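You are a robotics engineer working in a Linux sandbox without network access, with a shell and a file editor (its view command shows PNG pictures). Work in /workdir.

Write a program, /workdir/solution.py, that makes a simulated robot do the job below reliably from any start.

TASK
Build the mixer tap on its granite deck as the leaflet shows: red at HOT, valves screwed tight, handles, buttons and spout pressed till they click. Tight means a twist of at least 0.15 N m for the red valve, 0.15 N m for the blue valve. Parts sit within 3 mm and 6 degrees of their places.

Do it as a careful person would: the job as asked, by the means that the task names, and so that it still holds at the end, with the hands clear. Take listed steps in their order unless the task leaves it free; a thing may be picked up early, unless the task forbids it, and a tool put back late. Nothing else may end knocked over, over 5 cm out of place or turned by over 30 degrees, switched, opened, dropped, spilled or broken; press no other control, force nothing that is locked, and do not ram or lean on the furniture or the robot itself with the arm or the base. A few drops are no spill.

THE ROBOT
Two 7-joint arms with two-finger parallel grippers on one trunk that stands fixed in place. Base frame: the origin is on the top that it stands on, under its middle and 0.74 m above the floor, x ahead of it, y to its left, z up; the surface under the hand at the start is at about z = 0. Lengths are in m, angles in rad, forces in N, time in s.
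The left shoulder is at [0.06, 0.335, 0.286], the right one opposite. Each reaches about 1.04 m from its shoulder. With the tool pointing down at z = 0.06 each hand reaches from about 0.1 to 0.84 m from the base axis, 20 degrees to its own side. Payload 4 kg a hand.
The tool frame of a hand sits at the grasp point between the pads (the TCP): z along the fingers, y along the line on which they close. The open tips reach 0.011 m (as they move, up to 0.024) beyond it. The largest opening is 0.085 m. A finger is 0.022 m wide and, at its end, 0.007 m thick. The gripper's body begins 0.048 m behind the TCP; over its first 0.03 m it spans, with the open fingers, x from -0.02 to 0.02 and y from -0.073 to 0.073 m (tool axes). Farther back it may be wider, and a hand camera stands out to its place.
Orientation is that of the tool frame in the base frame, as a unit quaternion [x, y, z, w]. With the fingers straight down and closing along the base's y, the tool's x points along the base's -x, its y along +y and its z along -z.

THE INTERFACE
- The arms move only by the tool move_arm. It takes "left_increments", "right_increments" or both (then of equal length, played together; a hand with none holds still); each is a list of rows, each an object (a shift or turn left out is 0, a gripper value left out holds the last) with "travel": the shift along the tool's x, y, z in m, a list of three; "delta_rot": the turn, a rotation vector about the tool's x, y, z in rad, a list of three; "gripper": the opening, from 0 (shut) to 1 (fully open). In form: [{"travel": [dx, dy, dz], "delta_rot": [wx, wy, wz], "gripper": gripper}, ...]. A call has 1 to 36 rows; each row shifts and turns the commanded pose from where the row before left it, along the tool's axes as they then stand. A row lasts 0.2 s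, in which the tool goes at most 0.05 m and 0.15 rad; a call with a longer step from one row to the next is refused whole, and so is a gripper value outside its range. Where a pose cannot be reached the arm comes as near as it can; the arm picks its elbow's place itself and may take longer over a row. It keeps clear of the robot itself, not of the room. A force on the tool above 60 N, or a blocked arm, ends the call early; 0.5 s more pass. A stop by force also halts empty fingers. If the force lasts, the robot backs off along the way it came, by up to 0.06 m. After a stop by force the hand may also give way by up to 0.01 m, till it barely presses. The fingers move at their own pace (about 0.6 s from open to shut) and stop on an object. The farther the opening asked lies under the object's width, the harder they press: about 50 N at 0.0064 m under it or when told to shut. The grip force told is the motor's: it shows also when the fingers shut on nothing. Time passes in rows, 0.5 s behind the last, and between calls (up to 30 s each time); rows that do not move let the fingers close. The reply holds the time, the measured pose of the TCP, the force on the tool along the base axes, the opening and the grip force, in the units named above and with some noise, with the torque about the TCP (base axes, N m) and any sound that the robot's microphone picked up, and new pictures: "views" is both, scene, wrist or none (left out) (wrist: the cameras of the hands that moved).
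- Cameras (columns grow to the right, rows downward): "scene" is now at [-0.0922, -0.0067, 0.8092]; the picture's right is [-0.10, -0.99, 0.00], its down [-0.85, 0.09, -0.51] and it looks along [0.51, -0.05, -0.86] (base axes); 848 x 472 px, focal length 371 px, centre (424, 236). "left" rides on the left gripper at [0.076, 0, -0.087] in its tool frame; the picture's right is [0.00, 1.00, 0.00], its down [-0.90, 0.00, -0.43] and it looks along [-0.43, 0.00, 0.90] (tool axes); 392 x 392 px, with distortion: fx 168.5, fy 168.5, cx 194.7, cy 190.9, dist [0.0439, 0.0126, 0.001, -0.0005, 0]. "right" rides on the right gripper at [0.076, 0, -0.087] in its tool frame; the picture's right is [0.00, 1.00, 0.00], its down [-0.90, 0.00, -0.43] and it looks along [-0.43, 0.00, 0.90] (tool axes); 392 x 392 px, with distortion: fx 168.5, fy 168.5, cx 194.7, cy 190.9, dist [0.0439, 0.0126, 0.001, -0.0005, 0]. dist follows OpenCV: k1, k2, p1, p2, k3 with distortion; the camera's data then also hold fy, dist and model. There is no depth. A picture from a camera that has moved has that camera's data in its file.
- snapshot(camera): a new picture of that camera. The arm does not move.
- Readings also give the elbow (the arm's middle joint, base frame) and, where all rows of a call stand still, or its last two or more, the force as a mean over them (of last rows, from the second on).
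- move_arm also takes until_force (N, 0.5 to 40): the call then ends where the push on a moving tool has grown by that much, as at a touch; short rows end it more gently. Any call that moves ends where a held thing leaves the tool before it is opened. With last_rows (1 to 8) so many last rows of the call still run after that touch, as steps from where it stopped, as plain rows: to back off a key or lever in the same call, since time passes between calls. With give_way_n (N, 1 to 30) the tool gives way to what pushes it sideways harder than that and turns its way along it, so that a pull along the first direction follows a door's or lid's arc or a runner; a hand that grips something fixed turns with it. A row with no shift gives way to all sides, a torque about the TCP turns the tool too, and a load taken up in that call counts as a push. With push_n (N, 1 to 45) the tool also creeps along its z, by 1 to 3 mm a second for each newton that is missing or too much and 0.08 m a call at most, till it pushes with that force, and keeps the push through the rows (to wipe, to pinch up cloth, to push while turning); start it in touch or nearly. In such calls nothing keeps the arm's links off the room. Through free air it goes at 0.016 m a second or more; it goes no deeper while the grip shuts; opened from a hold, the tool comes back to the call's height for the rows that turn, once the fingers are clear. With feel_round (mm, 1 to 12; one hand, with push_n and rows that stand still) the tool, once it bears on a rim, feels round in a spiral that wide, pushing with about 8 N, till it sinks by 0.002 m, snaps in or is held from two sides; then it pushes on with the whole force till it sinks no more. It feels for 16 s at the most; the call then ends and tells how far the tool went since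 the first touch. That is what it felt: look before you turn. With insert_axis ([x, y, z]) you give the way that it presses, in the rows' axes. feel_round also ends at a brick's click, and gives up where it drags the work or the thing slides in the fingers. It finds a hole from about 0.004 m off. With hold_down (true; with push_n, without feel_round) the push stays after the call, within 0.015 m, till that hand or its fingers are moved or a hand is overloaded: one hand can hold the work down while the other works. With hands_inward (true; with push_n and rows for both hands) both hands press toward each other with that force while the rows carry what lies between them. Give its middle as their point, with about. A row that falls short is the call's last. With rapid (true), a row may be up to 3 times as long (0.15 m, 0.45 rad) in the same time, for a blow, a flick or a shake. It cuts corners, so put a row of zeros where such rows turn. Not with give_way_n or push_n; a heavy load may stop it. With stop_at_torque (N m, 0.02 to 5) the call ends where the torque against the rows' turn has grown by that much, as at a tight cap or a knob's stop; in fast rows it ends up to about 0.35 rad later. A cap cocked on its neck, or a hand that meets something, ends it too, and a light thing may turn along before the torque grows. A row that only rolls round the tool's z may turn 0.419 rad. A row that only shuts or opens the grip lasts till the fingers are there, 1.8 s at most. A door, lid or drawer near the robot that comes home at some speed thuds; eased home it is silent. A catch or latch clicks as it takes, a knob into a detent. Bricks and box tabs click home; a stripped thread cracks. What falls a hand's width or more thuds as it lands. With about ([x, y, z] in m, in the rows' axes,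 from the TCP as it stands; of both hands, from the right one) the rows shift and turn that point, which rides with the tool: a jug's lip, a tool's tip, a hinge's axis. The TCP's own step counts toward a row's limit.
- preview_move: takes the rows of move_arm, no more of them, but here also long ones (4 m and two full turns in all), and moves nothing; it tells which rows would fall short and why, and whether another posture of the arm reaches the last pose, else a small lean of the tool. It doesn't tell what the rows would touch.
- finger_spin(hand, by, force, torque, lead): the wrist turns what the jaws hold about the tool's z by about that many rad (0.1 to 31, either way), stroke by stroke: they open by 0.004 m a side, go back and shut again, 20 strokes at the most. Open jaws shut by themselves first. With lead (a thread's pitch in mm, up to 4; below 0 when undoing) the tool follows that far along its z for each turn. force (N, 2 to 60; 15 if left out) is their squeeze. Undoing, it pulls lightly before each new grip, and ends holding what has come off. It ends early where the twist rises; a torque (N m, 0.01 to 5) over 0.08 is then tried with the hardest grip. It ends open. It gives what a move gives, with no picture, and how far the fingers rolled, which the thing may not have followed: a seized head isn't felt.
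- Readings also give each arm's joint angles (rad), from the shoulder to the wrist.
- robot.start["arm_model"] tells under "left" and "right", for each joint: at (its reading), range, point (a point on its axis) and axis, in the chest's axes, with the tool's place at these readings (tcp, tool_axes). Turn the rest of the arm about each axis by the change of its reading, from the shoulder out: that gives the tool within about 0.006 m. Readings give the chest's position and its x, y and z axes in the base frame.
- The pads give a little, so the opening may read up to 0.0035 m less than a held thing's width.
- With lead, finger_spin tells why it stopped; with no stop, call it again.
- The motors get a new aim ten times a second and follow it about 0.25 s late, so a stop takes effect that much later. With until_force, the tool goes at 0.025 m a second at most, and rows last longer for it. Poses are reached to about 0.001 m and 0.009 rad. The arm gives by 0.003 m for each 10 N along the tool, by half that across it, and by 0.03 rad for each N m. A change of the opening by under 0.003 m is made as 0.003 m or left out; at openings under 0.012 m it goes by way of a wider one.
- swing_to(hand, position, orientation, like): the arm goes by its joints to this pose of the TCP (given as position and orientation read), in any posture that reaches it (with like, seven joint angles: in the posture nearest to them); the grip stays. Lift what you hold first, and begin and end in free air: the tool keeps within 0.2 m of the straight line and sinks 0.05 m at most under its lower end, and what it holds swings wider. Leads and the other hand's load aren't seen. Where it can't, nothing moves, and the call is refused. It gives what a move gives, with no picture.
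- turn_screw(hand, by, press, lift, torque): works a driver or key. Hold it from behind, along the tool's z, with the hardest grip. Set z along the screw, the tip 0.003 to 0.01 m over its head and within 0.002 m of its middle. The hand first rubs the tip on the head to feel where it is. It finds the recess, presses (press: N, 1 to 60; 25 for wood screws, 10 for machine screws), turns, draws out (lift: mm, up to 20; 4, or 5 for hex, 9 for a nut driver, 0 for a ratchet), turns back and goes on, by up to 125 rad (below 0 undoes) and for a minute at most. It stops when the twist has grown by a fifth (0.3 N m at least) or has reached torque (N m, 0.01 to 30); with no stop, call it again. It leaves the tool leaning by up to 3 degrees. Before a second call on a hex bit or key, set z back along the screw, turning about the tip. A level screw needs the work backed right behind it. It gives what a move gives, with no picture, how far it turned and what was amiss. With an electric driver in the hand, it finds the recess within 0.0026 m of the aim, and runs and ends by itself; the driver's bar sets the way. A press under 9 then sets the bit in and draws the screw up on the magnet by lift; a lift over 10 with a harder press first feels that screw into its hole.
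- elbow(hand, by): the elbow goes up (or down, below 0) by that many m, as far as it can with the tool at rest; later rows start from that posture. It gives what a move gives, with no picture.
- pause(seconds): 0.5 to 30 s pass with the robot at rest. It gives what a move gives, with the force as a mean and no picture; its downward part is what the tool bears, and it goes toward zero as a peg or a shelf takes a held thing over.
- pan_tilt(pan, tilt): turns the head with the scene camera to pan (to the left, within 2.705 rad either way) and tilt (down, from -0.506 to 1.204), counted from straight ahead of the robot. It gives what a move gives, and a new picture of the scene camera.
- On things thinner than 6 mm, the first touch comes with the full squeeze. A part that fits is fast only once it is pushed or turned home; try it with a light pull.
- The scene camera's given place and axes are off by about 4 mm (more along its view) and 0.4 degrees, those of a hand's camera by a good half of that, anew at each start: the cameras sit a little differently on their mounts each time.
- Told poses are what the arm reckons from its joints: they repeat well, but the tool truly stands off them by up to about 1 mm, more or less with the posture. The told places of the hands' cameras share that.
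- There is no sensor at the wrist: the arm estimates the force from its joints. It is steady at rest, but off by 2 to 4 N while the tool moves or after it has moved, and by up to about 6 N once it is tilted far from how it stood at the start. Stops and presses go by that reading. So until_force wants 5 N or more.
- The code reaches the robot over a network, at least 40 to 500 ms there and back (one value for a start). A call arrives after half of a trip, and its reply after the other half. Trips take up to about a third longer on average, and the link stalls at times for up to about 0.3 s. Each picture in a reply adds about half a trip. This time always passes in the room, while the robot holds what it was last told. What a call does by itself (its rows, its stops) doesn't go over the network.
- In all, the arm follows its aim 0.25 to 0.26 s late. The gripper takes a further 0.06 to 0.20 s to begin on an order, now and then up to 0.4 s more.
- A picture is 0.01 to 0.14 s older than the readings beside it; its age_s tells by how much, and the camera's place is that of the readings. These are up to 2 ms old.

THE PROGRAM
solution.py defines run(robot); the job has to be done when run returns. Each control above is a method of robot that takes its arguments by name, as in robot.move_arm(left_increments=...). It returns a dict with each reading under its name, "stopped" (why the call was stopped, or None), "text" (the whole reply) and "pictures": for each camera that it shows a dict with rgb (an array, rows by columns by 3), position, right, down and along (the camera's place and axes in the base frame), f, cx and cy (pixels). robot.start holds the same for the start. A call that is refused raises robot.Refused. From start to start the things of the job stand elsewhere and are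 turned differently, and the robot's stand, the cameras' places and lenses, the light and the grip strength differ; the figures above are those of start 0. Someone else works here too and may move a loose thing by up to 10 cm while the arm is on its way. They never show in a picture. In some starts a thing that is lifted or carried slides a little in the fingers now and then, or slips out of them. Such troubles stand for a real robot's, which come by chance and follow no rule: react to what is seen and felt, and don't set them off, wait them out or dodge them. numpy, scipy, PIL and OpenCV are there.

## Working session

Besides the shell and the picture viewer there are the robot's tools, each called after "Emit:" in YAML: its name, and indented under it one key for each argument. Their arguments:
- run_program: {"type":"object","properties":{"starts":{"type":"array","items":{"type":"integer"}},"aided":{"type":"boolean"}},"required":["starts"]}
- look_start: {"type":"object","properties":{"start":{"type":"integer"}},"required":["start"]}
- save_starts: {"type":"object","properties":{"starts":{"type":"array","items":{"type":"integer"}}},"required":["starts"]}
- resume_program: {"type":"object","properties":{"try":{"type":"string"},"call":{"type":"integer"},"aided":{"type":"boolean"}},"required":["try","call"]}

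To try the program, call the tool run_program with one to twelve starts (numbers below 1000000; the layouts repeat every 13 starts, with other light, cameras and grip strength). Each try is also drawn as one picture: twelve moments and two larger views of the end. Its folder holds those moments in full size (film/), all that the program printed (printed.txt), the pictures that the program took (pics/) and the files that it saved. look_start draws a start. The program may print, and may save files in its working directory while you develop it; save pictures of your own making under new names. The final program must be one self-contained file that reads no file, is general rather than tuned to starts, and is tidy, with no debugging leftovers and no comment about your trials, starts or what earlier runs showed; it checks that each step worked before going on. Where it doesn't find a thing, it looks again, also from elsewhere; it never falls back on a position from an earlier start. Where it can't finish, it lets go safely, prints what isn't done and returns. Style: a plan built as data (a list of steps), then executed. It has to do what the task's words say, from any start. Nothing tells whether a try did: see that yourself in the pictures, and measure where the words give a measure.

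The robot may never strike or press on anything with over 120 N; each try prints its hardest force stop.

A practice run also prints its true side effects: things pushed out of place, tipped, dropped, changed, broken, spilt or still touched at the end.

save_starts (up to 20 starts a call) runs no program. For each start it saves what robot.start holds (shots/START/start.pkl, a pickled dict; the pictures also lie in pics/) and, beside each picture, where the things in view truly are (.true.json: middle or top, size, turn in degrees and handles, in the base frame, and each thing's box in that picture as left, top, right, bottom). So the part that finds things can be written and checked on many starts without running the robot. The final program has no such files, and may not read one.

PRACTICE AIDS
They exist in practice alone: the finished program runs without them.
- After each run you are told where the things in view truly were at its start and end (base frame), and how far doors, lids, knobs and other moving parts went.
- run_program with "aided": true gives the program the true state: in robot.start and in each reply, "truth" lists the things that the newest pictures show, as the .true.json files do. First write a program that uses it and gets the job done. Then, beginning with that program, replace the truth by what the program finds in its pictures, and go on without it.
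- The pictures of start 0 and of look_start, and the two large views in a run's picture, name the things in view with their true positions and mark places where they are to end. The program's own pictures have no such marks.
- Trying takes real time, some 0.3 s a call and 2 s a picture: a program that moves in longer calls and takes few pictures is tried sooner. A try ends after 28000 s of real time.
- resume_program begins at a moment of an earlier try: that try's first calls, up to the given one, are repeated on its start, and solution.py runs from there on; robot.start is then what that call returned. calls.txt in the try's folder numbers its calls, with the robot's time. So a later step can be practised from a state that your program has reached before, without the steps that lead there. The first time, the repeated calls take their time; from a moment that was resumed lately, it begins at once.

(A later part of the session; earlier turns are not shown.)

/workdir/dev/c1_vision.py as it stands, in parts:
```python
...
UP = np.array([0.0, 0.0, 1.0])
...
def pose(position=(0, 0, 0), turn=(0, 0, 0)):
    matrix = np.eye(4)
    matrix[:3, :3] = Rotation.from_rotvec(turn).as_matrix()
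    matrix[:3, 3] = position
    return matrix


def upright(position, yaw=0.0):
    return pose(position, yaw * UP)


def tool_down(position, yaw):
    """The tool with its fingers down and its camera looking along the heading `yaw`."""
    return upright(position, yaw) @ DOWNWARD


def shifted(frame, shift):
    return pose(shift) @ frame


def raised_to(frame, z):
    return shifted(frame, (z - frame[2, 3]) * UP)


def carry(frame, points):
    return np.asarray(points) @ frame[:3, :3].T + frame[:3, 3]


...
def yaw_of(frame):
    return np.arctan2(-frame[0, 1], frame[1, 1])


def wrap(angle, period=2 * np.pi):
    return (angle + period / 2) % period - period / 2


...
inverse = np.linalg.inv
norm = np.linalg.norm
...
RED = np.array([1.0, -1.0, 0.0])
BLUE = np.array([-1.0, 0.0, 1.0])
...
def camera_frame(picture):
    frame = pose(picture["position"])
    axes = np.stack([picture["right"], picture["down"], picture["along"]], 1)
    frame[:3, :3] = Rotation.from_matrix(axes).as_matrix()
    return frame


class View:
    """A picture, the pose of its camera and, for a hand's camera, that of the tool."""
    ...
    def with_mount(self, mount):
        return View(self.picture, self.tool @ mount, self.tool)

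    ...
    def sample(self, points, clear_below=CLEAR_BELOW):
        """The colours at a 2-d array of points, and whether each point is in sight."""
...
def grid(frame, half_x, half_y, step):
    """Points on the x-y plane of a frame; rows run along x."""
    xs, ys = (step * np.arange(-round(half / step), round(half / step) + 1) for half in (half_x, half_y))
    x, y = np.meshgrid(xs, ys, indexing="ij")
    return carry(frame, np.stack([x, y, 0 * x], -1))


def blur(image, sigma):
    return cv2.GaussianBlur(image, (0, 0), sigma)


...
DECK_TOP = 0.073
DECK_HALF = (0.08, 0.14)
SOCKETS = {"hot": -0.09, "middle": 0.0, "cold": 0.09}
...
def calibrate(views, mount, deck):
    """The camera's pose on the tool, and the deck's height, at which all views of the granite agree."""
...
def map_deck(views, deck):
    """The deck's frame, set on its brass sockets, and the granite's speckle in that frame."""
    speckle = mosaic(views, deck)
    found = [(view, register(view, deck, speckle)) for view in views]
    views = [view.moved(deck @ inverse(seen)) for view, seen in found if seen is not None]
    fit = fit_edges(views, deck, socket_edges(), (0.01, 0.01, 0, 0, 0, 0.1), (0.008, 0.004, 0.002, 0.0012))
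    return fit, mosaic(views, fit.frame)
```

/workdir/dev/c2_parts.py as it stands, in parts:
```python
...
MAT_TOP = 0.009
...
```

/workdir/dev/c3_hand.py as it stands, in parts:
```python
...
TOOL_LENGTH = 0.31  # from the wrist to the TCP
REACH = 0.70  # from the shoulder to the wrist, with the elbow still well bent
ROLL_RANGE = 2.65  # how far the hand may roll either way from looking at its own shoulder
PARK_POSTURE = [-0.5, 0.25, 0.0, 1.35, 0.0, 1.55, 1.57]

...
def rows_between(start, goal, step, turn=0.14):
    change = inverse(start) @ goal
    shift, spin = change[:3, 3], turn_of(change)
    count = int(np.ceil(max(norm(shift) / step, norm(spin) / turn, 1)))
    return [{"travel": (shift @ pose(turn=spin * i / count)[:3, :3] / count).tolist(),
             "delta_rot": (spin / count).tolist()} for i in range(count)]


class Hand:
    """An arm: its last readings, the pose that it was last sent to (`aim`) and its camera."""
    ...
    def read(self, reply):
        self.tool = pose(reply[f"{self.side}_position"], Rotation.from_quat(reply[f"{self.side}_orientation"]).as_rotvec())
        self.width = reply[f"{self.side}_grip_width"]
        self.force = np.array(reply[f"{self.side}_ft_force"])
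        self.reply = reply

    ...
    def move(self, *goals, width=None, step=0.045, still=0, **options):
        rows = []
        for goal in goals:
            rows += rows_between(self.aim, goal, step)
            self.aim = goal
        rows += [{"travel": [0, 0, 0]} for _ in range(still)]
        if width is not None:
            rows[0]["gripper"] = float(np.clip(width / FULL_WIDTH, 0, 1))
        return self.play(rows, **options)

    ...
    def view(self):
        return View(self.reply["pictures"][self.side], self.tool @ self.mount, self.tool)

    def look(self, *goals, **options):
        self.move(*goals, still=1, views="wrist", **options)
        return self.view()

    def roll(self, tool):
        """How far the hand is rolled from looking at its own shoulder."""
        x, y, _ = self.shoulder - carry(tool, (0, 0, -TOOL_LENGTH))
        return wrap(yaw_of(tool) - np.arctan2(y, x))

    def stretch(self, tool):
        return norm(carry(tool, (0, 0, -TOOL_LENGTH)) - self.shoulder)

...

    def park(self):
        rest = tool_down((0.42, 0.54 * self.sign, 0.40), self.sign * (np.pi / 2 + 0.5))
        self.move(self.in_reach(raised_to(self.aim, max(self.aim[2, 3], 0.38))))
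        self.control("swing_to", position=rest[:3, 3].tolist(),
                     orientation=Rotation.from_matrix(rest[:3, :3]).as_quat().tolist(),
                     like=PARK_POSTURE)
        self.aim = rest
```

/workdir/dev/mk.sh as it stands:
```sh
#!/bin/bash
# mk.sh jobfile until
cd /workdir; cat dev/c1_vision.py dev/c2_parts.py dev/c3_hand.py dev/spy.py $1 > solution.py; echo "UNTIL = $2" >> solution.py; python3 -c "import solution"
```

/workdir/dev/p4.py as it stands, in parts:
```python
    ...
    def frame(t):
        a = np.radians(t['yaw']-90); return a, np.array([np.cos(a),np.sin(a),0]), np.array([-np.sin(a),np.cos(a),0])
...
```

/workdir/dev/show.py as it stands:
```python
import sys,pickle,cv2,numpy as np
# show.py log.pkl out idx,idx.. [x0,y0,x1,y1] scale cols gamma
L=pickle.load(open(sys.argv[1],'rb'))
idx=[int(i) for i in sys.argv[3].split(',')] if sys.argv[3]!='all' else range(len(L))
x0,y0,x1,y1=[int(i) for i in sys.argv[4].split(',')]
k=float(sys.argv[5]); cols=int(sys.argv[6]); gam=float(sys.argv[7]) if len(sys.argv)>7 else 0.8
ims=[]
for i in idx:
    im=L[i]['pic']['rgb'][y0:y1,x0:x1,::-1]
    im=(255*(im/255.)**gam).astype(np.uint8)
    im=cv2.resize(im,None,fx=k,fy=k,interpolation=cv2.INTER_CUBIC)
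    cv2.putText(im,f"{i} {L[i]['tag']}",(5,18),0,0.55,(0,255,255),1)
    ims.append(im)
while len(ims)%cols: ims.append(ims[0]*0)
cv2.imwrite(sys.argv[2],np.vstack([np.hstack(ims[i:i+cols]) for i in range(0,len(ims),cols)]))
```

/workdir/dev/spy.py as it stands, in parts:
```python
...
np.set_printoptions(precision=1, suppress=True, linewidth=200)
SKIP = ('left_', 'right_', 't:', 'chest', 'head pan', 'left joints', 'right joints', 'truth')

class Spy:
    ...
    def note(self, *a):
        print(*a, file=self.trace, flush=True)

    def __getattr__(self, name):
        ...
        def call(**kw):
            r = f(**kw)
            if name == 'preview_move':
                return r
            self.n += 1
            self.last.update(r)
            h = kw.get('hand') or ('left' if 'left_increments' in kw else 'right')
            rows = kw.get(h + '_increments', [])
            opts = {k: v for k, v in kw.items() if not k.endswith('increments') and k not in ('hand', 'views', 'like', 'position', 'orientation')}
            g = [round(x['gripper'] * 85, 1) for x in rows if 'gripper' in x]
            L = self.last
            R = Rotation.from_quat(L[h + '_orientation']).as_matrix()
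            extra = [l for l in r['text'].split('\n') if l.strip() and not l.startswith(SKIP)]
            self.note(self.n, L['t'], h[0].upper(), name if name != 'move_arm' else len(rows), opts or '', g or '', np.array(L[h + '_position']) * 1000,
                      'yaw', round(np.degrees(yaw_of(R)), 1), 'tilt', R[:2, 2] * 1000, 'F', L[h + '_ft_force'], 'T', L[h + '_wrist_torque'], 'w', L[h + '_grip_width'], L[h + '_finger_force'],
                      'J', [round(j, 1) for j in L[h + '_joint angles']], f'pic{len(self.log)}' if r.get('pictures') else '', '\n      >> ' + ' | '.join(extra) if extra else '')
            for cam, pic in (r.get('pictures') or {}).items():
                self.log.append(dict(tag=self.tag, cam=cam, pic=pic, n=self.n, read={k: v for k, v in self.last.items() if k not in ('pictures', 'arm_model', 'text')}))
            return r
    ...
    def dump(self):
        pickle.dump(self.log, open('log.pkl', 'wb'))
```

```bash
cd /workdir; python3 - <<'E'
import pickle
L=pickle.load(open('runs/012_start0/log.pkl','rb'))
seen={}
for l in L:
    for t in l['read']['truth']:
        seen.setdefault(t['name'],t)
for k in seen:
    if any(w in k for w in ('spout','leaf','board','mat')): print(seen[k])
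print([ (i,l['tag'][:6]) for i,l in enumerate(L)][::4])
E
sed -n '13,20p' runs/012_start0/trace.txt | cut -c1-100 >/dev/null; grep -E '^(39|40|41|42) ' runs/012_start0/trace.txt | sed -E 's/F \[.* J/J/' | cut -c1-220; python3 dev/show.py runs/012_start0/log.pkl v/a.png 30,32,33,34,42,43,44,52,53,54 60,60,332,340 1.4 5
```

```text
{'name': 'tall spout collar', 'centre': [0.612, -0.291, 0.024], 'size': [0.042, 0.042, 0.03], 'yaw': 131.0, 'tilt': 0, 'foot_top_z': [0.009, 0.039]}
{'name': 'spout bush', 'centre': [0.582, -0.363, 0.014], 'size': [0.037, 0.037, 0.01], 'yaw': 131.0, 'tilt': 0, 'foot_top_z': [0.009, 0.019]}
[(0, 'red va'), (4, 'red va'), (8, 'blue v'), (12, 'flat r'), (16, 'flat r'), (20, 'cal'), (24, 'cal'), (28, 'cal'), (32, 'bell s'), (36, 'bell s'), (40, 'spline'), (44, 'spline'), (48, 'spline'), (52, 'cross '), (56, 'cross '), (60, 'red bu'), (64, 'red bu'), (68, 'blue b'), (72, 'tall s'), (76, 'spout ')]
39 78.5 R 1   [ 488.5 -209.4  134.7] yaw -55.1 tilt [-4.5  0.1] J [0.0, 0.6, -0.4, 1.8, 0.2, 0.9, 1.7]  
40 129.1 R finger_spin {'by': 14, 'force': 15, 'torque': 0.5, 'lead': 1.75}  [ 489.  -209.3  131.4] yaw 42.5 tilt [-12.2   3.8] J [0.7, 0.6, 0.7, 1.8, -0.5, 0.9, -2.2]  
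41 132.6 R 13   [ 489.6 -206.2  136.1] yaw -45.2 tilt [14.2  2.8] J [1.0, 1.4, 2.0, 1.8, -1.3, 1.9, -3.1]  
42 149.0 R finger_spin {'by': 14, 'force': 15, 'torque': 0.5, 'lead': 1.75}  [ 477.2 -198.2  129.7] yaw 134.8 tilt [10.2  8.8] J [1.1, 1.0, 1.5, 1.8, -1.1, 1.4, -0.1]  
```

View /workdir/v/a.png

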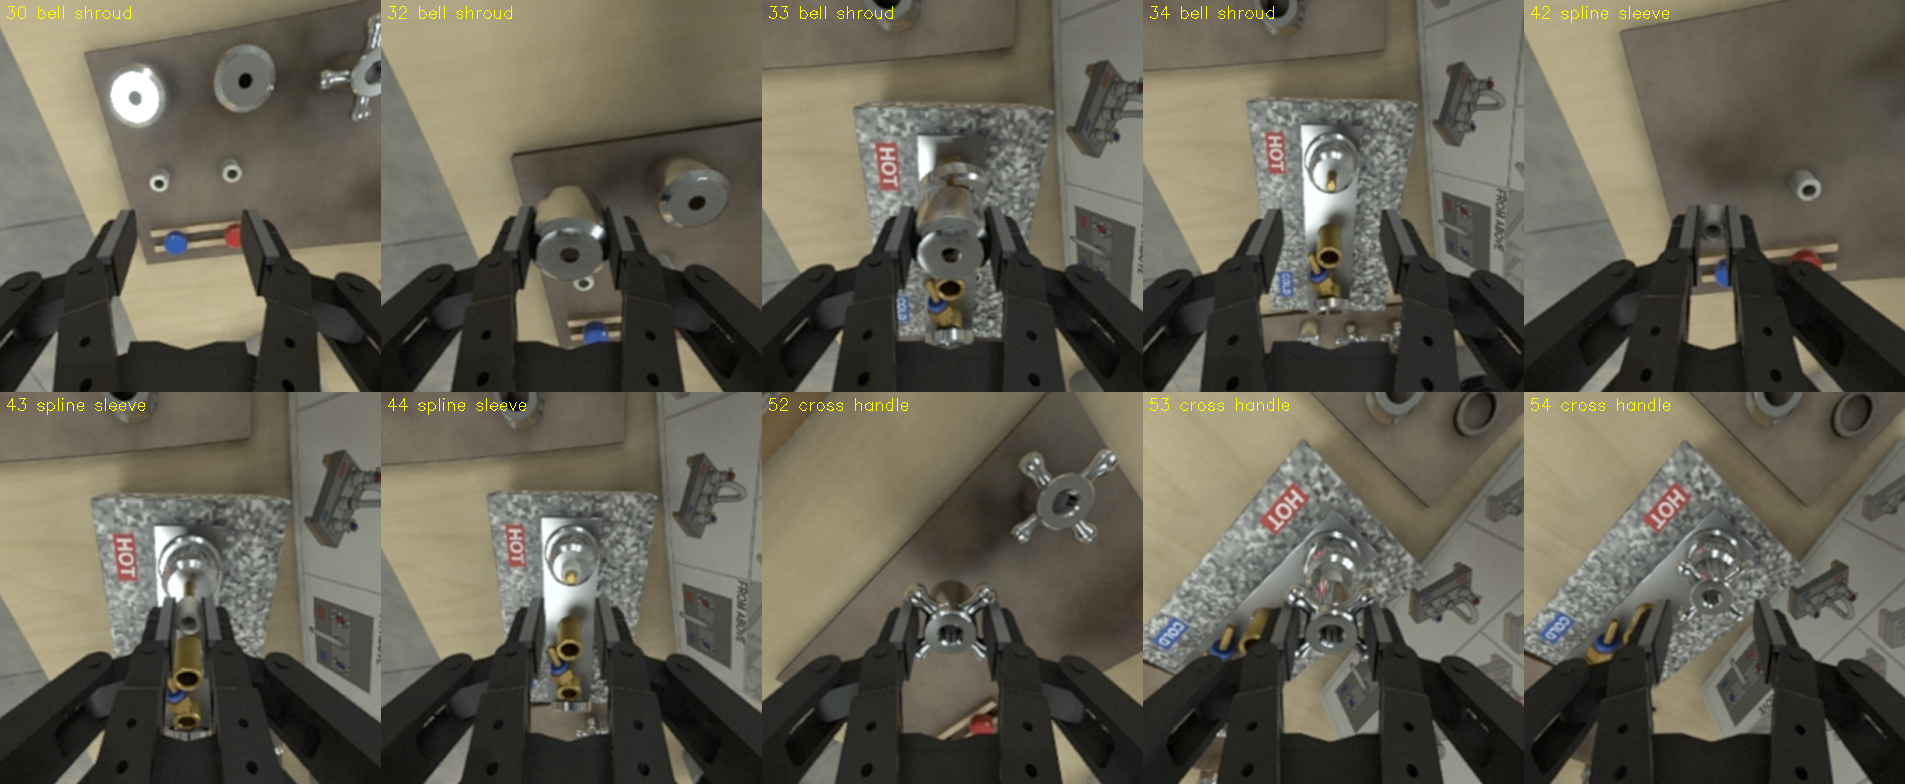

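```bash
cd /workdir; cat > dev/c1b_scene.py <<'E'


# ----------------------------------------------------------------------------------------------
# The deck and the mats in the head's picture
# ----------------------------------------------------------------------------------------------

BENCH = pose((0.45, 0, 0))
BENCH_HALF = (0.5, 0.75)
BENCH_STEP = 0.003
MAT_HALF = (0.15, 0.10)


def ramp(values, low, high):
    return np.clip((values - low) / (high - low), 0, 1).astype(np.float32)


def from_above(view, z):
    points = grid(raised_to(BENCH, z), *BENCH_HALF, BENCH_STEP)
    colours, seen = view.sample(points)
    return points, np.maximum(colours, 0) + 5, seen


def box_mean(layer, yaw, middle, half):
    """For each place of a frame turned by `yaw`: the layer's mean over a box given in that frame."""
    size = norm(middle) + norm(half)
    local = grid(upright((0, 0, 0), -yaw), size, size, BENCH_STEP)[..., :2] - middle
    box = (abs(local) <= half).all(2).astype(np.float32)
    return cv2.filter2D(layer, -1, box / box.sum(), borderType=cv2.BORDER_CONSTANT)


def best_frame(points, yaws, scores):
    turn, row, column = np.unravel_index(np.argmax(scores), np.shape(scores))
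    return upright(points[row, column], yaws[turn]), scores[turn][row, column]


def find_deck(view):
    """Speckled grey stone with a red and a blue label along one side; None if there is none."""
    points, colours, seen = from_above(view, DECK_TOP)
    grey = colours.mean(2)
    shade = colours / grey[..., None]
    rough = blur(abs(np.log(grey) - blur(np.log(grey), 1.5)), 1.5)
    stone = seen * ramp(rough, 0.03, 0.07) * ramp(blur(shade[..., 0] - shade[..., 2], 1.5), 0.35, 0.2)
    red, blue = seen * ramp(shade @ RED, 0.25, 0.6), seen * ramp(shade @ BLUE, 0.2, 0.5)
    yaws = np.radians(np.arange(0, 360, 3))
    scores = [box_mean(stone, yaw, (0, 0), DECK_HALF)
              * np.sqrt(np.maximum(box_mean(red, yaw, (0.066, SOCKETS["hot"]), (0.009, 0.022))
                                   * box_mean(blue, yaw, (0.066, SOCKETS["cold"]), (0.009, 0.022)), 0))
              for yaw in yaws]
    deck, score = best_frame(points, yaws, scores)
    return deck if score > 0.1 else None, score


def find_mats(view, deck):
    """The dark brown mats beside the deck, with their x like the deck's."""
    points, colours, seen = from_above(view, MAT_TOP)
    grey = colours.mean(2)
    warm = (colours[..., 0] - colours[..., 1]) / grey
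    local = carry(inverse(deck), points)
    near = seen & (abs(local[..., 0]) < 0.2) & (abs(local[..., 1]) < 0.45)
    wood = np.percentile(grey[near], 75)
    brown = seen * ramp(grey / wood, 0.8, 0.65) * ramp(blur(warm, 1), 0.03, 0.1)
    yaws = yaw_of(deck) + np.radians(np.arange(-90, 90, 3))
    scores = np.array([2 * box_mean(brown, yaw, (0, 0), MAT_HALF) - box_mean(brown, yaw, (0, 0), np.add(MAT_HALF, 0.02))
                       for yaw in yaws])
    sides = [(local[..., 1] * sign > 0.1) & (norm(local, axis=2) < 0.55) for sign in (1, -1)]
    found = [best_frame(points, yaws, scores * side) for side in sides]
    return found, brown
E
cat > dev/t_scene.py <<'E'
import sys,time,pickle,glob
exec(open('dev/c1_vision.py').read()+'\nMAT_TOP=0.009\n'+open('dev/c1b_scene.py').read())
np.set_printoptions(precision=1,suppress=True,linewidth=200)
ims=[]
for s in (0,1,2,3,5,6,7,8,9,10,11,12):
    L=pickle.load(open(f'runs/007_start{s}/log.pkl','rb'))
    l=L[0]; v=View(l['pic'],camera_frame(l['pic']))
    d=[t for t in l['read']['truth'] if 'deck' in t['name']][0]
    T=upright([*d['centre'][:2],DECK_TOP],np.radians(d['yaw']-90))
    t=time.time(); deck,sc=find_deck(v); t1=time.time()-t
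    if deck is None: print(s,'none',sc); deck=T
    e=inverse(T)@deck
    mats,brown=find_mats(v,deck)
    print(s,'deck',e[:2,3]*1000,round(np.degrees(yaw_of(e)),1),round(sc,2),'mats',[(np.round(m[:2,3],3).tolist(),round(np.degrees(yaw_of(m))),round(float(q),2)) for m,q in mats],round(t1,1),round(time.time()-t,1))
    _,c,_=from_above(v,MAT_TOP); im=np.clip(c[...,::-1]*1.3,0,255).astype(np.uint8).copy()
    im[...,1]=np.maximum(im[...,1],brown*160)
    for m,q in mats:
        P=carry(m,[(a*0.15,b*0.1,0) for a,b in ((1,1),(1,-1),(-1,-1),(-1,1))]); px=((P[:,:2]-BENCH[:2,3]+BENCH_HALF)/BENCH_STEP)[:,::-1]
        cv2.polylines(im,[px.astype(np.int32)],True,(0,0,255))
    ims.append(im[::-1,::-1])
cv2.imwrite('v/a.png',np.vstack([np.hstack(ims[i:i+4]) for i in (0,4,8)]))
E
python3 dev/t_scene.py
```

```text
0 deck [-0.8 -3. ] 2.0 0.54 mats [([0.243, 0.117], 42, 1.0), ([0.684, -0.297], 42, 0.87)] 2.8 3.5
1 deck [-10.8  10.4] 1.0 0.52 mats [([0.234, 0.039], 42, 0.95), ([0.645, -0.351], 54, 0.8)] 2.8 3.6
2 deck [-0.4  0.9] -0.0 0.32 mats [([0.456, 0.282], 0, 0.9), ([0.456, -0.33], -6, 0.92)] 2.9 3.6
3 deck [3.9 2.1] 1.0 0.51 mats [([0.27, 0.102], 42, 1.0), ([0.702, -0.309], 42, 0.91)] 2.9 3.7
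5 deck [-1.8 -6.8] 2.0 0.44 mats [([0.453, 0.378], 0, 0.7), ([0.474, -0.228], 6, 0.78)] 2.9 3.7
6 deck [-10.6  -0.6] 1.0 0.49 mats [([0.195, 0.162], 33, 1.0), ([0.597, -0.234], 48, 0.84)] 3.0 3.7
7 deck [5.2 9.1] -1.0 0.34 mats [([0.453, 0.405], 0, 0.91), ([0.462, -0.201], 3, 0.85)] 2.9 3.7
8 deck [-4.6  6.6] -1.0 0.35 mats [([0.45, 0.285], 3, 0.97), ([0.42, -0.327], 3, 0.89)] 2.9 3.7
9 deck [-4.8 -7.7] 1.0 0.55 mats [([0.261, 0.09], 45, 1.0), ([0.678, -0.318], 48, 0.82)] 2.9 3.7
10 deck [ 4.5 -9.2] -0.0 0.42 mats [([0.513, 0.333], 0, 0.59), ([0.516, -0.27], -3, 0.67)] 2.9 3.6
11 deck [-9.8 -1.2] 1.0 0.54 mats [([0.255, 0.024], 45, 0.93), ([0.645, -0.354], 42, 0.72)] 2.9 3.6
12 deck [  2.4 -10.4] -0.0 0.53 mats [([0.252, 0.099], 45, 0.98), ([0.684, -0.291], 51, 0.81)] 2.8 3.6
```

View /workdir/v/a.png

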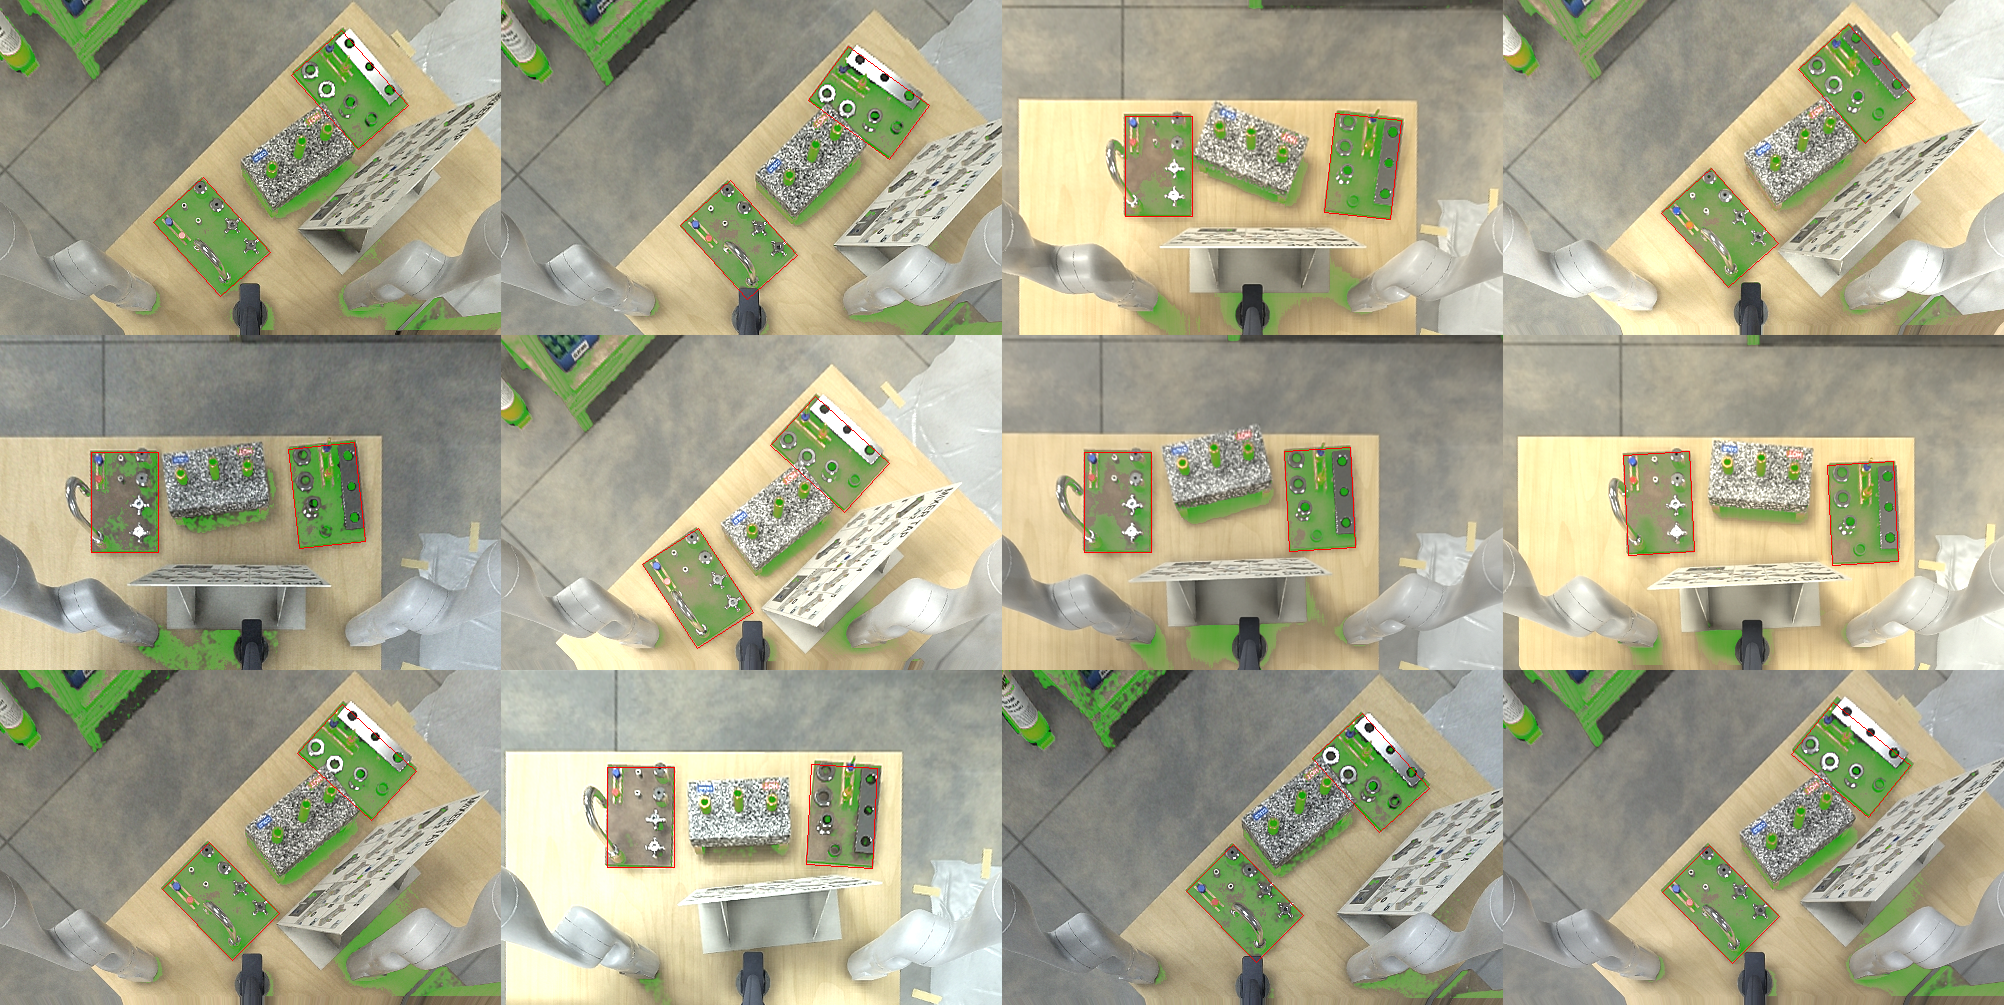

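```bash
cd /workdir; python3 - <<'E'
s=open('dev/c1b_scene.py').read()
s=s.replace("    return deck if score > 0.1 else None, score\n","    return deck if score > 0.12 else None\n")
s=s[:s.index("def find_mats")]+'''def find_mats(view, deck):
    """The dark brown mats on the COLD and the HOT side of the deck; None unless both are seen."""
    points, colours, seen = from_above(view, MAT_TOP)
    grey = colours.mean(2)
    warm = (colours[..., 0] - colours[..., 2]) / grey
    local = carry(inverse(deck), points)
    near = seen & (abs(local[..., 0]) < 0.2) & (abs(local[..., 1]) < 0.45)
    wood = np.percentile(grey[near], 75)
    brown = seen * ramp(grey / wood, 0.9, 0.7) * ramp(blur(warm, 1) / np.percentile(warm[near], 75), 0.15, 0.4)
    yaws = yaw_of(deck) + np.radians(np.arange(-90, 90, 3))
    scores = np.array([box_mean(brown, yaw, (0, 0), MAT_HALF) - box_mean(brown, yaw, (0, 0), np.add(MAT_HALF, 0.03))
                       for yaw in yaws])
    sides = [(local[..., 1] * sign > 0.1) & (norm(local, axis=2) < 0.55) for sign in (1, -1)]
    found = [best_frame(points, yaws, scores * side) for side in sides]
    return [mat for mat, _ in found] if min(score for _, score in found) > 0.08 else None
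'''
open('dev/c1b_scene.py','w').write(s)

s=open('dev/c3_hand.py').read()
s=s.replace('REACH = 0.70  # from the shoulder to the wrist, with the elbow still well bent','REACH = (0.255, 0.705)  # from the shoulder to the wrist, with the elbow clear of its stops')
s=s.replace('''    count = int(np.ceil(max(norm(shift) / step, norm(spin) / turn, 1)))''','''    count = int(np.ceil(max(norm(shift) / step, norm(spin) / turn, 1) - 1e-6))''')
a=s.index("    def stretch(self, tool):"); b=s.index("    def park(self):")
s=s[:a]+'''    def present_roll(self):
        by_joint = -self.sign * self.reply[f"{self.side}_joint angles"][6]
        return by_joint + wrap(self.roll(self.aim) - by_joint)

    def reaches(self, tool):
        return REACH[0] <= norm(carry(tool, (0, 0, -TOOL_LENGTH)) - self.shoulder) <= REACH[1]

    def in_reach(self, tool):
        """The pose, leant to or from the shoulder as far as the arm needs to reach it."""
        toward = np.cross(UP, self.shoulder - tool[:3, 3])
        leant = (pose(tool[:3, 3], lean * toward / norm(toward)) @ shifted(tool, -tool[:3, 3]) for lean in LEANS)
        return next(filter(self.reaches, leant), tool)

    def route(self, goal, height=0.0):
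        """Up to `height`, across and down to `goal`, with the hand rolling the way that its wrist allows."""
        first, last = (raised_to(end, max(end[2, 3], height)) for end in (self.aim, goal))
        way = [first]
        rolls = self.present_roll(), self.roll(goal)
        if abs(rolls[1] - rolls[0]) > 1 or norm((last - first)[:3, 3]) > 0.1:
            middle = (first[:3, 3] + last[:3, 3]) / 2
            x, y, _ = self.shoulder - middle
            way.append(tool_down(middle, np.arctan2(y, x) + np.mean(rolls)))
        return [self.in_reach(point) for point in way + [last]] + [goal]

'''+s[b:]
s=s.replace("PARK_POSTURE =","LEANS = sorted(np.arange(-0.8, 0.81, 0.02), key=abs)\nPARK_POSTURE =")
s=s.replace('''        for goal in goals:
            rows += rows_between(self.aim, goal, step)
            self.aim = goal
''','''        for goal in goals:
            if not np.allclose(goal, self.aim):
                rows += rows_between(self.aim, goal, step)
            self.aim = goal
''').replace("for _ in range(still)]","for _ in range(still if rows else max(still, 1))]")
open('dev/c3_hand.py','w').write(s)

s=open('dev/spy.py').read()
s=s.replace("SKIP = (","SKIP = ('hardest press', 'stops so far', ")
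s=s.replace("self.note(self.n,","extra = [e[:110].replace('the force on the tool changed by as much as was asked; the commanded pose now lies on the row', 'FORCE') for e in extra]\n            self.note(self.n,")
open('dev/spy.py','w').write(s)
E
sed -i 's#dev/c1_vision.py dev/c2_parts.py#dev/c1_vision.py dev/c2_parts.py dev/c1b_scene.py#' dev/mk.sh
sed -i 's/deck,sc=find_deck(v)/deck,sc=find_deck(v),0/; s/mats,brown=find_mats(v,deck)/mats=[(m,0) for m in find_mats(v,deck)]; brown=0/' dev/t_scene.py; python3 dev/t_scene.py | cut -c1-110
cat > dev/e4.py <<'E'


def run(robot):
    robot = Spy(robot)
    try:
        hands = [Hand(robot, s) for s in ('left', 'right')]
        for h in hands:
            h.park()
        pic = robot.pan_tilt(pan=0.0, tilt=0.95)['pictures']['scene']
        view = View(pic, camera_frame(pic))
        deck = find_deck(view)
        mats = find_mats(view, deck)
        out = dict(mats=mats)
        for hand, mat in zip(hands, mats):
            robot.tag = 'cal'

            def over(y, z, yaw, tilt=(0, 0, 0)):
                return deck @ tool_down((0, y, z), hand.sign * (np.pi / 2 + yaw)) @ pose(turn=tilt)
            views = [hand.look(*hand.route(over(0.04 * hand.sign, 0.2, 0), 0.3))]
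            deck = find_deck(views[0])
            poses = [over(0.09, 0.08, 0), over(-0.09, 0.08, 0), over(0, 0.08, -0.5), over(0, 0.08, 0.5), over(0, 0.08, 1.5),
                     over(0, 0.095, 0.5, (0.3, 0, 0)), over(0, 0.095, 0, (-0.3, 0, 0)), over(0, 0.095, 0, (0, 0.3, 0)), over(0, 0.095, 0, (0, -0.3, 0))]
            views += [hand.look(p) for p in poses]
            hand.mount, deck = calibrate(views, hand.mount, deck)
            views = [v.with_mount(hand.mount) for v in views]
            fit, speckle = map_deck(views, deck)
            deck = fit.frame
            out[hand.side] = dict(mount=hand.mount, deck=deck, speckle=speckle)
            robot.note('deck', deck[:3, 3] * 1000, np.degrees(yaw_of(deck)), fit.support)
            robot.tag = 'survey'
            for x, y in ((0.10, 0.02), (0.02, 0.08), (-0.05, 0.02)):
                goal = hand.in_reach(mat @ tool_down((x, y * hand.sign, 0.20 if hand.sign > 0 else 0.14), hand.sign * np.pi / 2))
                hand.look(*hand.route(goal, 0.21 if x > 0.05 else 0))
            if hand.sign > 0:
                robot.tag = 'spout'
                for x, y in ((-0.05, -0.03), (-0.02, 0.13)):
                    hand.look(*hand.route(hand.in_reach(mat @ tool_down((x, y, 0.20), np.pi / 2))))
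            hand.park()
        pickle.dump(out, open('cal.pkl', 'wb'))
    except Exception:
        print(traceback.format_exc()[-400:])
    finally:
        robot.dump()
E
dev/mk.sh dev/e4.py 0
```

```text
0 deck [-0.8 -3. ] 2.0 0 mats [([0.243, 0.117], 42, 0.0), ([0.687, -0.297], 42, 0.0)] 2.7 3.5
1 deck [-10.8  10.4] 1.0 0 mats [([0.234, 0.039], 42, 0.0), ([0.645, -0.351], 54, 0.0)] 2.6 3.4
2 deck [-0.4  0.9] -0.0 0 mats [([0.456, 0.282], 0, 0.0), ([0.456, -0.333], -9, 0.0)] 2.7 3.5
3 deck [3.9 2.1] 1.0 0 mats [([0.27, 0.102], 42, 0.0), ([0.702, -0.309], 42, 0.0)] 2.6 3.3
5 deck [-1.8 -6.8] 2.0 0 mats [([0.453, 0.378], 0, 0.0), ([0.474, -0.228], 6, 0.0)] 2.6 3.3
6 deck [-10.6  -0.6] 1.0 0 mats [([0.195, 0.162], 33, 0.0), ([0.6, -0.234], 48, 0.0)] 2.7 3.5
7 deck [5.2 9.1] -1.0 0 mats [([0.453, 0.405], 0, 0.0), ([0.462, -0.204], 3, 0.0)] 2.6 3.4
8 deck [-4.6  6.6] -1.0 0 mats [([0.45, 0.285], 3, 0.0), ([0.42, -0.33], 0, 0.0)] 2.6 3.4
9 deck [-4.8 -7.7] 1.0 0 mats [([0.264, 0.093], 45, 0.0), ([0.678, -0.318], 48, 0.0)] 2.7 3.5
10 deck [ 4.5 -9.2] -0.0 0 mats [([0.513, 0.333], 0, 0.0), ([0.519, -0.279], -3, 0.0)] 2.7 3.5
11 deck [-9.8 -1.2] 1.0 0 mats [([0.255, 0.024], 45, 0.0), ([0.645, -0.354], 42, 0.0)] 2.6 3.4
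12 deck [  2.4 -10.4] -0.0 0 mats [([0.255, 0.102], 45, 0.0), ([0.66, -0.303], 60, 0.0)] 2.7 3.5
```

Emit:
run_program:
  starts: [1,2,5,6,10]
  aided: true

```text
start 1: the program ran to its end; ended at 108 s after 37 calls; force stops 0; side effects: none; picture: runs/013_start1/film.png
truly, at the start (base frame, m): granite tap deck middle [0.441, -0.174, 0.062], turned 134.0 degrees; cover plate middle [0.712, -0.401, 0.022], turned -126.0 degrees; flat rosette middle [0.673, -0.233, 0.014], turned 144.0 degrees; bell shroud middle [0.374, 0.062, 0.024], turned 133.0 degrees; spline sleeve middle [0.327, 0.112, 0.017], turned 133.0 degrees; flat rosette middle [0.628, -0.294, 0.014], turned 144.0 degrees; bell shroud middle [0.323, 0.014, 0.024], turned 133.0 degrees; spline sleeve middle [0.283, 0.071, 0.017], turned 133.0 degrees; tall spout collar middle [0.589, -0.366, 0.024], turned 144.0 degrees; spout bush middle [0.575, -0.443, 0.014], turned 144.0 degrees; red valve middle [0.683, -0.33, 0.04], turned 144.0 degrees; cross handle middle [0.263, -0.031, 0.026], turned 133.0 degrees; red button middle [0.239, 0.118, 0.018], turned 133.0 degrees; blue valve middle [0.725, -0.274, 0.04], turned 144.0 degrees; cross handle middle [0.205, -0.087, 0.026], turned 133.0 degrees; blue button middle [0.28, 0.157, 0.018], turned 133.0 degrees
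truly, at the end (base frame, m): granite tap deck middle [0.441, -0.174, 0.062], turned 134.0 degrees; cover plate middle [0.712, -0.401, 0.022], turned -126.0 degrees; flat rosette middle [0.673, -0.233, 0.014], turned 144.0 degrees; bell shroud middle [0.374, 0.062, 0.024], turned 133.0 degrees; spline sleeve middle [0.327, 0.112, 0.017], turned 133.0 degrees; flat rosette middle [0.628, -0.294, 0.014], turned 144.0 degrees; bell shroud middle [0.323, 0.014, 0.024], turned 133.0 degrees; spline sleeve middle [0.283, 0.071, 0.017], turned 133.0 degrees; tall spout collar middle [0.589, -0.366, 0.024], turned 144.0 degrees; spout bush middle [0.575, -0.443, 0.014], turned 144.0 degrees; red valve middle [0.683, -0.33, 0.04], turned 144.0 degrees; cross handle middle [0.263, -0.031, 0.026], turned 133.0 degrees; red button middle [0.239, 0.118, 0.018], turned 133.0 degrees; blue valve middle [0.725, -0.274, 0.04], turned 144.0 degrees; cross handle middle [0.205, -0.087, 0.026], turned 133.0 degrees; blue button middle [0.28, 0.157, 0.018], turned 133.0 degrees

start 2: the program ran to its end; ended at 107 s after 37 calls; force stops 0; side effects: none; picture: runs/013_start2/film.png
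truly, at the start (base frame, m): granite tap deck middle [0.459, 0.005, 0.062], turned 69.0 degrees; cover plate middle [0.445, -0.397, 0.022], turned 173.0 degrees; flat rosette middle [0.572, -0.28, 0.014], turned 83.0 degrees; bell shroud middle [0.565, 0.217, 0.024], turned 90.0 degrees; spline sleeve middle [0.565, 0.285, 0.017], turned 90.0 degrees; flat rosette middle [0.498, -0.271, 0.014], turned 83.0 degrees; bell shroud middle [0.495, 0.217, 0.024], turned 90.0 degrees; spline sleeve middle [0.505, 0.285, 0.017], turned 90.0 degrees; tall spout collar middle [0.415, -0.272, 0.024], turned 83.0 degrees; spout bush middle [0.341, -0.298, 0.014], turned 83.0 degrees; red valve middle [0.493, -0.337, 0.04], turned 83.0 degrees; cross handle middle [0.42, 0.225, 0.026], turned 90.0 degrees; red button middle [0.505, 0.35, 0.018], turned 90.0 degrees; blue valve middle [0.562, -0.346, 0.04], turned 83.0 degrees; cross handle middle [0.34, 0.225, 0.026], turned 90.0 degrees; blue button middle [0.562, 0.35, 0.018], turned 90.0 degrees
truly, at the end (base frame, m): granite tap deck middle [0.459, 0.005, 0.062], turned 69.0 degrees; cover plate middle [0.445, -0.397, 0.022], turned 173.0 degrees; flat rosette middle [0.572, -0.28, 0.014], turned 83.0 degrees; bell shroud middle [0.565, 0.217, 0.024], turned 90.0 degrees; spline sleeve middle [0.565, 0.285, 0.017], turned 90.0 degrees; flat rosette middle [0.498, -0.271, 0.014], turned 83.0 degrees; bell shroud middle [0.495, 0.217, 0.024], turned 90.0 degrees; spline sleeve middle [0.505, 0.285, 0.017], turned 90.0 degrees; tall spout collar middle [0.415, -0.272, 0.024], turned 83.0 degrees; spout bush middle [0.341, -0.298, 0.014], turned 83.0 degrees; red valve middle [0.493, -0.337, 0.04], turned 83.0 degrees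; cross handle middle [0.42, 0.225, 0.026], turned 90.0 degrees; red button middle [0.505, 0.35, 0.018], turned 90.0 degrees; blue valve middle [0.562, -0.346, 0.04], turned 83.0 degrees; cross handle middle [0.34, 0.225, 0.026], turned 90.0 degrees; blue button middle [0.562, 0.35, 0.018], turned 90.0 degrees

start 5: the program ran to its end; ended at 106 s after 37 calls; force stops 0; side effects: none; picture: runs/013_start5/film.png
truly, at the start (base frame, m): granite tap deck middle [0.475, 0.1, 0.062], turned 97.0 degrees; cover plate middle [0.478, -0.293, 0.022], turned -174.0 degrees; flat rosette middle [0.576, -0.151, 0.014], turned 96.0 degrees; bell shroud middle [0.565, 0.317, 0.024], turned 90.0 degrees; spline sleeve middle [0.565, 0.385, 0.017], turned 90.0 degrees; flat rosette middle [0.501, -0.159, 0.014], turned 96.0 degrees; bell shroud middle [0.495, 0.317, 0.024], turned 90.0 degrees; spline sleeve middle [0.505, 0.385, 0.017], turned 90.0 degrees; tall spout collar middle [0.421, -0.179, 0.024], turned 96.0 degrees; spout bush middle [0.355, -0.221, 0.014], turned 96.0 degrees; red valve middle [0.511, -0.224, 0.04], turned 96.0 degrees; cross handle middle [0.42, 0.325, 0.026], turned 90.0 degrees; red button middle [0.505, 0.45, 0.018], turned 90.0 degrees; blue valve middle [0.581, -0.217, 0.04], turned 96.0 degrees; cross handle middle [0.34, 0.325, 0.026], turned 90.0 degrees; blue button middle [0.562, 0.45, 0.018], turned 90.0 degrees
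truly, at the end (base frame, m): granite tap deck middle [0.475, 0.1, 0.062], turned 97.0 degrees; cover plate middle [0.478, -0.293, 0.022], turned -174.0 degrees; flat rosette middle [0.576, -0.151, 0.014], turned 96.0 degrees; bell shroud middle [0.565, 0.317, 0.024], turned 90.0 degrees; spline sleeve middle [0.565, 0.385, 0.017], turned 90.0 degrees; flat rosette middle [0.501, -0.159, 0.014], turned 96.0 degrees; bell shroud middle [0.495, 0.317, 0.024], turned 90.0 degrees; spline sleeve middle [0.505, 0.385, 0.017], turned 90.0 degrees; tall spout collar middle [0.421, -0.179, 0.024], turned 96.0 degrees; spout bush middle [0.355, -0.221, 0.014], turned 96.0 degrees; red valve middle [0.511, -0.224, 0.04], turned 96.0 degrees; cross handle middle [0.42, 0.325, 0.026], turned 90.0 degrees; red button middle [0.505, 0.45, 0.018], turned 90.0 degrees; blue valve middle [0.581, -0.217, 0.04], turned 96.0 degrees; cross handle middle [0.34, 0.325, 0.026], turned 90.0 degrees; blue button middle [0.562, 0.45, 0.018], turned 90.0 degrees

start 6: the program ran to its end; ended at 113 s after 37 calls; force stops 0; side effects: none; picture: runs/013_start6/film.png
truly, at the start (base frame, m): granite tap deck middle [0.377, -0.071, 0.062], turned 128.0 degrees; cover plate middle [0.653, -0.28, 0.022], turned -133.0 degrees; flat rosette middle [0.633, -0.109, 0.014], turned 137.0 degrees; bell shroud middle [0.333, 0.175, 0.024], turned 124.0 degrees; spline sleeve middle [0.295, 0.232, 0.017], turned 124.0 degrees; flat rosette middle [0.582, -0.164, 0.014], turned 137.0 degrees; bell shroud middle [0.275, 0.136, 0.024], turned 124.0 degrees; spline sleeve middle [0.245, 0.198, 0.017], turned 124.0 degrees; tall spout collar middle [0.534, -0.232, 0.024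], turned 137.0 degrees; spout bush middle [0.512, -0.307, 0.014], turned 137.0 degrees; red valve middle [0.632, -0.206, 0.04], turned 137.0 degrees; cross handle middle [0.208, 0.101, 0.026], turned 124.0 degrees; red button middle [0.209, 0.252, 0.018], turned 124.0 degrees; blue valve middle [0.68, -0.155, 0.04], turned 137.0 degrees; cross handle middle [0.142, 0.056, 0.026], turned 124.0 degrees; blue button middle [0.256, 0.284, 0.018], turned 124.0 degrees
truly, at the end (base frame, m): granite tap deck middle [0.377, -0.071, 0.062], turned 128.0 degrees; cover plate middle [0.653, -0.28, 0.022], turned -133.0 degrees; flat rosette middle [0.633, -0.109, 0.014], turned 137.0 degrees; bell shroud middle [0.333, 0.175, 0.024], turned 124.0 degrees; spline sleeve middle [0.295, 0.232, 0.017], turned 124.0 degrees; flat rosette middle [0.582, -0.164, 0.014], turned 137.0 degrees; bell shroud middle [0.275, 0.136, 0.024], turned 124.0 degrees; spline sleeve middle [0.245, 0.198, 0.017], turned 124.0 degrees; tall spout collar middle [0.534, -0.232, 0.024], turned 137.0 degrees; spout bush middle [0.512, -0.307, 0.014], turned 137.0 degrees; red valve middle [0.632, -0.206, 0.04], turned 137.0 degrees; cross handle middle [0.208, 0.101, 0.026], turned 124.0 degrees; red button middle [0.209, 0.252, 0.018], turned 124.0 degrees; blue valve middle [0.68, -0.155, 0.04], turned 137.0 degrees; cross handle middle [0.142, 0.056, 0.026], turned 124.0 degrees; blue button middle [0.256, 0.284, 0.018], turned 124.0 degrees

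start 10: the program ran to its end; ended at 112 s after 37 calls; force stops 0; side effects: none; picture: runs/013_start10/film.png
truly, at the start (base frame, m): granite tap deck middle [0.475, 0.042, 0.062], turned 93.0 degrees; cover plate middle [0.505, -0.333, 0.022], turned 176.0 degrees; flat rosette middle [0.626, -0.211, 0.014], turned 86.0 degrees; bell shroud middle [0.614, 0.273, 0.024], turned 89.0 degrees; spline sleeve middle [0.616, 0.341, 0.017], turned 89.0 degrees; flat rosette middle [0.552, -0.205, 0.014], turned 86.0 degrees; bell shroud middle [0.544, 0.275, 0.024], turned 89.0 degrees; spline sleeve middle [0.556, 0.342, 0.017], turned 89.0 degrees; tall spout collar middle [0.469, -0.21, 0.024], turned 86.0 degrees; spout bush middle [0.397, -0.239, 0.014], turned 86.0 degrees; red valve middle [0.55, -0.271, 0.04], turned 86.0 degrees; cross handle middle [0.469, 0.285, 0.026], turned 89.0 degrees; red button middle [0.557, 0.407, 0.018], turned 89.0 degrees; blue valve middle [0.619, -0.276, 0.04], turned 86.0 degrees; cross handle middle [0.389, 0.287, 0.026], turned 89.0 degrees; blue button middle [0.614, 0.406, 0.018], turned 89.0 degrees
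truly, at the end (base frame, m): granite tap deck middle [0.475, 0.042, 0.062], turned 93.0 degrees; cover plate middle [0.505, -0.333, 0.022], turned 176.0 degrees; flat rosette middle [0.626, -0.211, 0.014], turned 86.0 degrees; bell shroud middle [0.614, 0.273, 0.024], turned 89.0 degrees; spline sleeve middle [0.616, 0.341, 0.017], turned 89.0 degrees; flat rosette middle [0.552, -0.205, 0.014], turned 86.0 degrees; bell shroud middle [0.544, 0.275, 0.024], turned 89.0 degrees; spline sleeve middle [0.556, 0.342, 0.017], turned 89.0 degrees; tall spout collar middle [0.469, -0.21, 0.024], turned 86.0 degrees; spout bush middle [0.397, -0.239, 0.014], turned 86.0 degrees; red valve middle [0.55, -0.271, 0.04], turned 86.0 degrees; cross handle middle [0.469, 0.285, 0.026], turned 89.0 degrees; red button middle [0.557, 0.407, 0.018], turned 89.0 degrees; blue valve middle [0.619, -0.276, 0.04], turned 86.0 degrees; cross handle middle [0.389, 0.287, 0.026], turned 89.0 degrees; blue button middle [0.614, 0.406, 0.018], turned 89.0 degrees
```

```bash
cd /workdir; for d in runs/013*; do echo $d; grep -E '^deck|>>' $d/trace.txt; done; python3 - <<'E'
import pickle,cv2,numpy as np,glob
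rows=[]
for d in sorted(glob.glob('runs/013*')):
    L=pickle.load(open(d+'/log.pkl','rb'))
    S=[l for l in L if l['tag'] in('survey','spout')]
    rows.append(np.hstack([l['pic']['rgb'][:280,:,::-1] for l in (S[0],S[2],S[3],S[4],S[6])]))
cv2.imwrite('v/a.png',np.vstack(rows))
E
```

```text
runs/013_start1
      >> left hand out of reach, approached as far as the arm can: row 4 (row 4: joint 4 at its end (1 is at the should
deck [ 441.1 -173.6   73.4] 44.04764196094659 0.4305555555555556
deck [ 441.3 -173.5   72.7] 44.22373556953271 0.35208333333333336
runs/013_start10
deck [475.4  42.7  73.2] 2.5592842863704455 0.35694444444444445
deck [475.7  41.8  73.3] 2.547319547122736 0.36666666666666664
runs/013_start2
deck [459.1   5.5  72.2] -21.28163053581186 0.32430555555555557
deck [459.2   4.6  73.4] -21.456180702886634 0.34652777777777777
runs/013_start5
deck [470.6  99.1  73.3] 3.934111007679837 0.1125
deck [475.6  99.   73.5] 6.791950755767987 0.3590277777777778
runs/013_start6
deck [377.5 -69.9  73.2] 38.2334210773843 0.4284722222222222
      >> left hand out of reach, approached as far as the arm can: row 4 (row 4: the arm would meet the robot's body; s
deck [370.6 -76.1  72.8] 43.87659559394289 0.08472222222222223
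```

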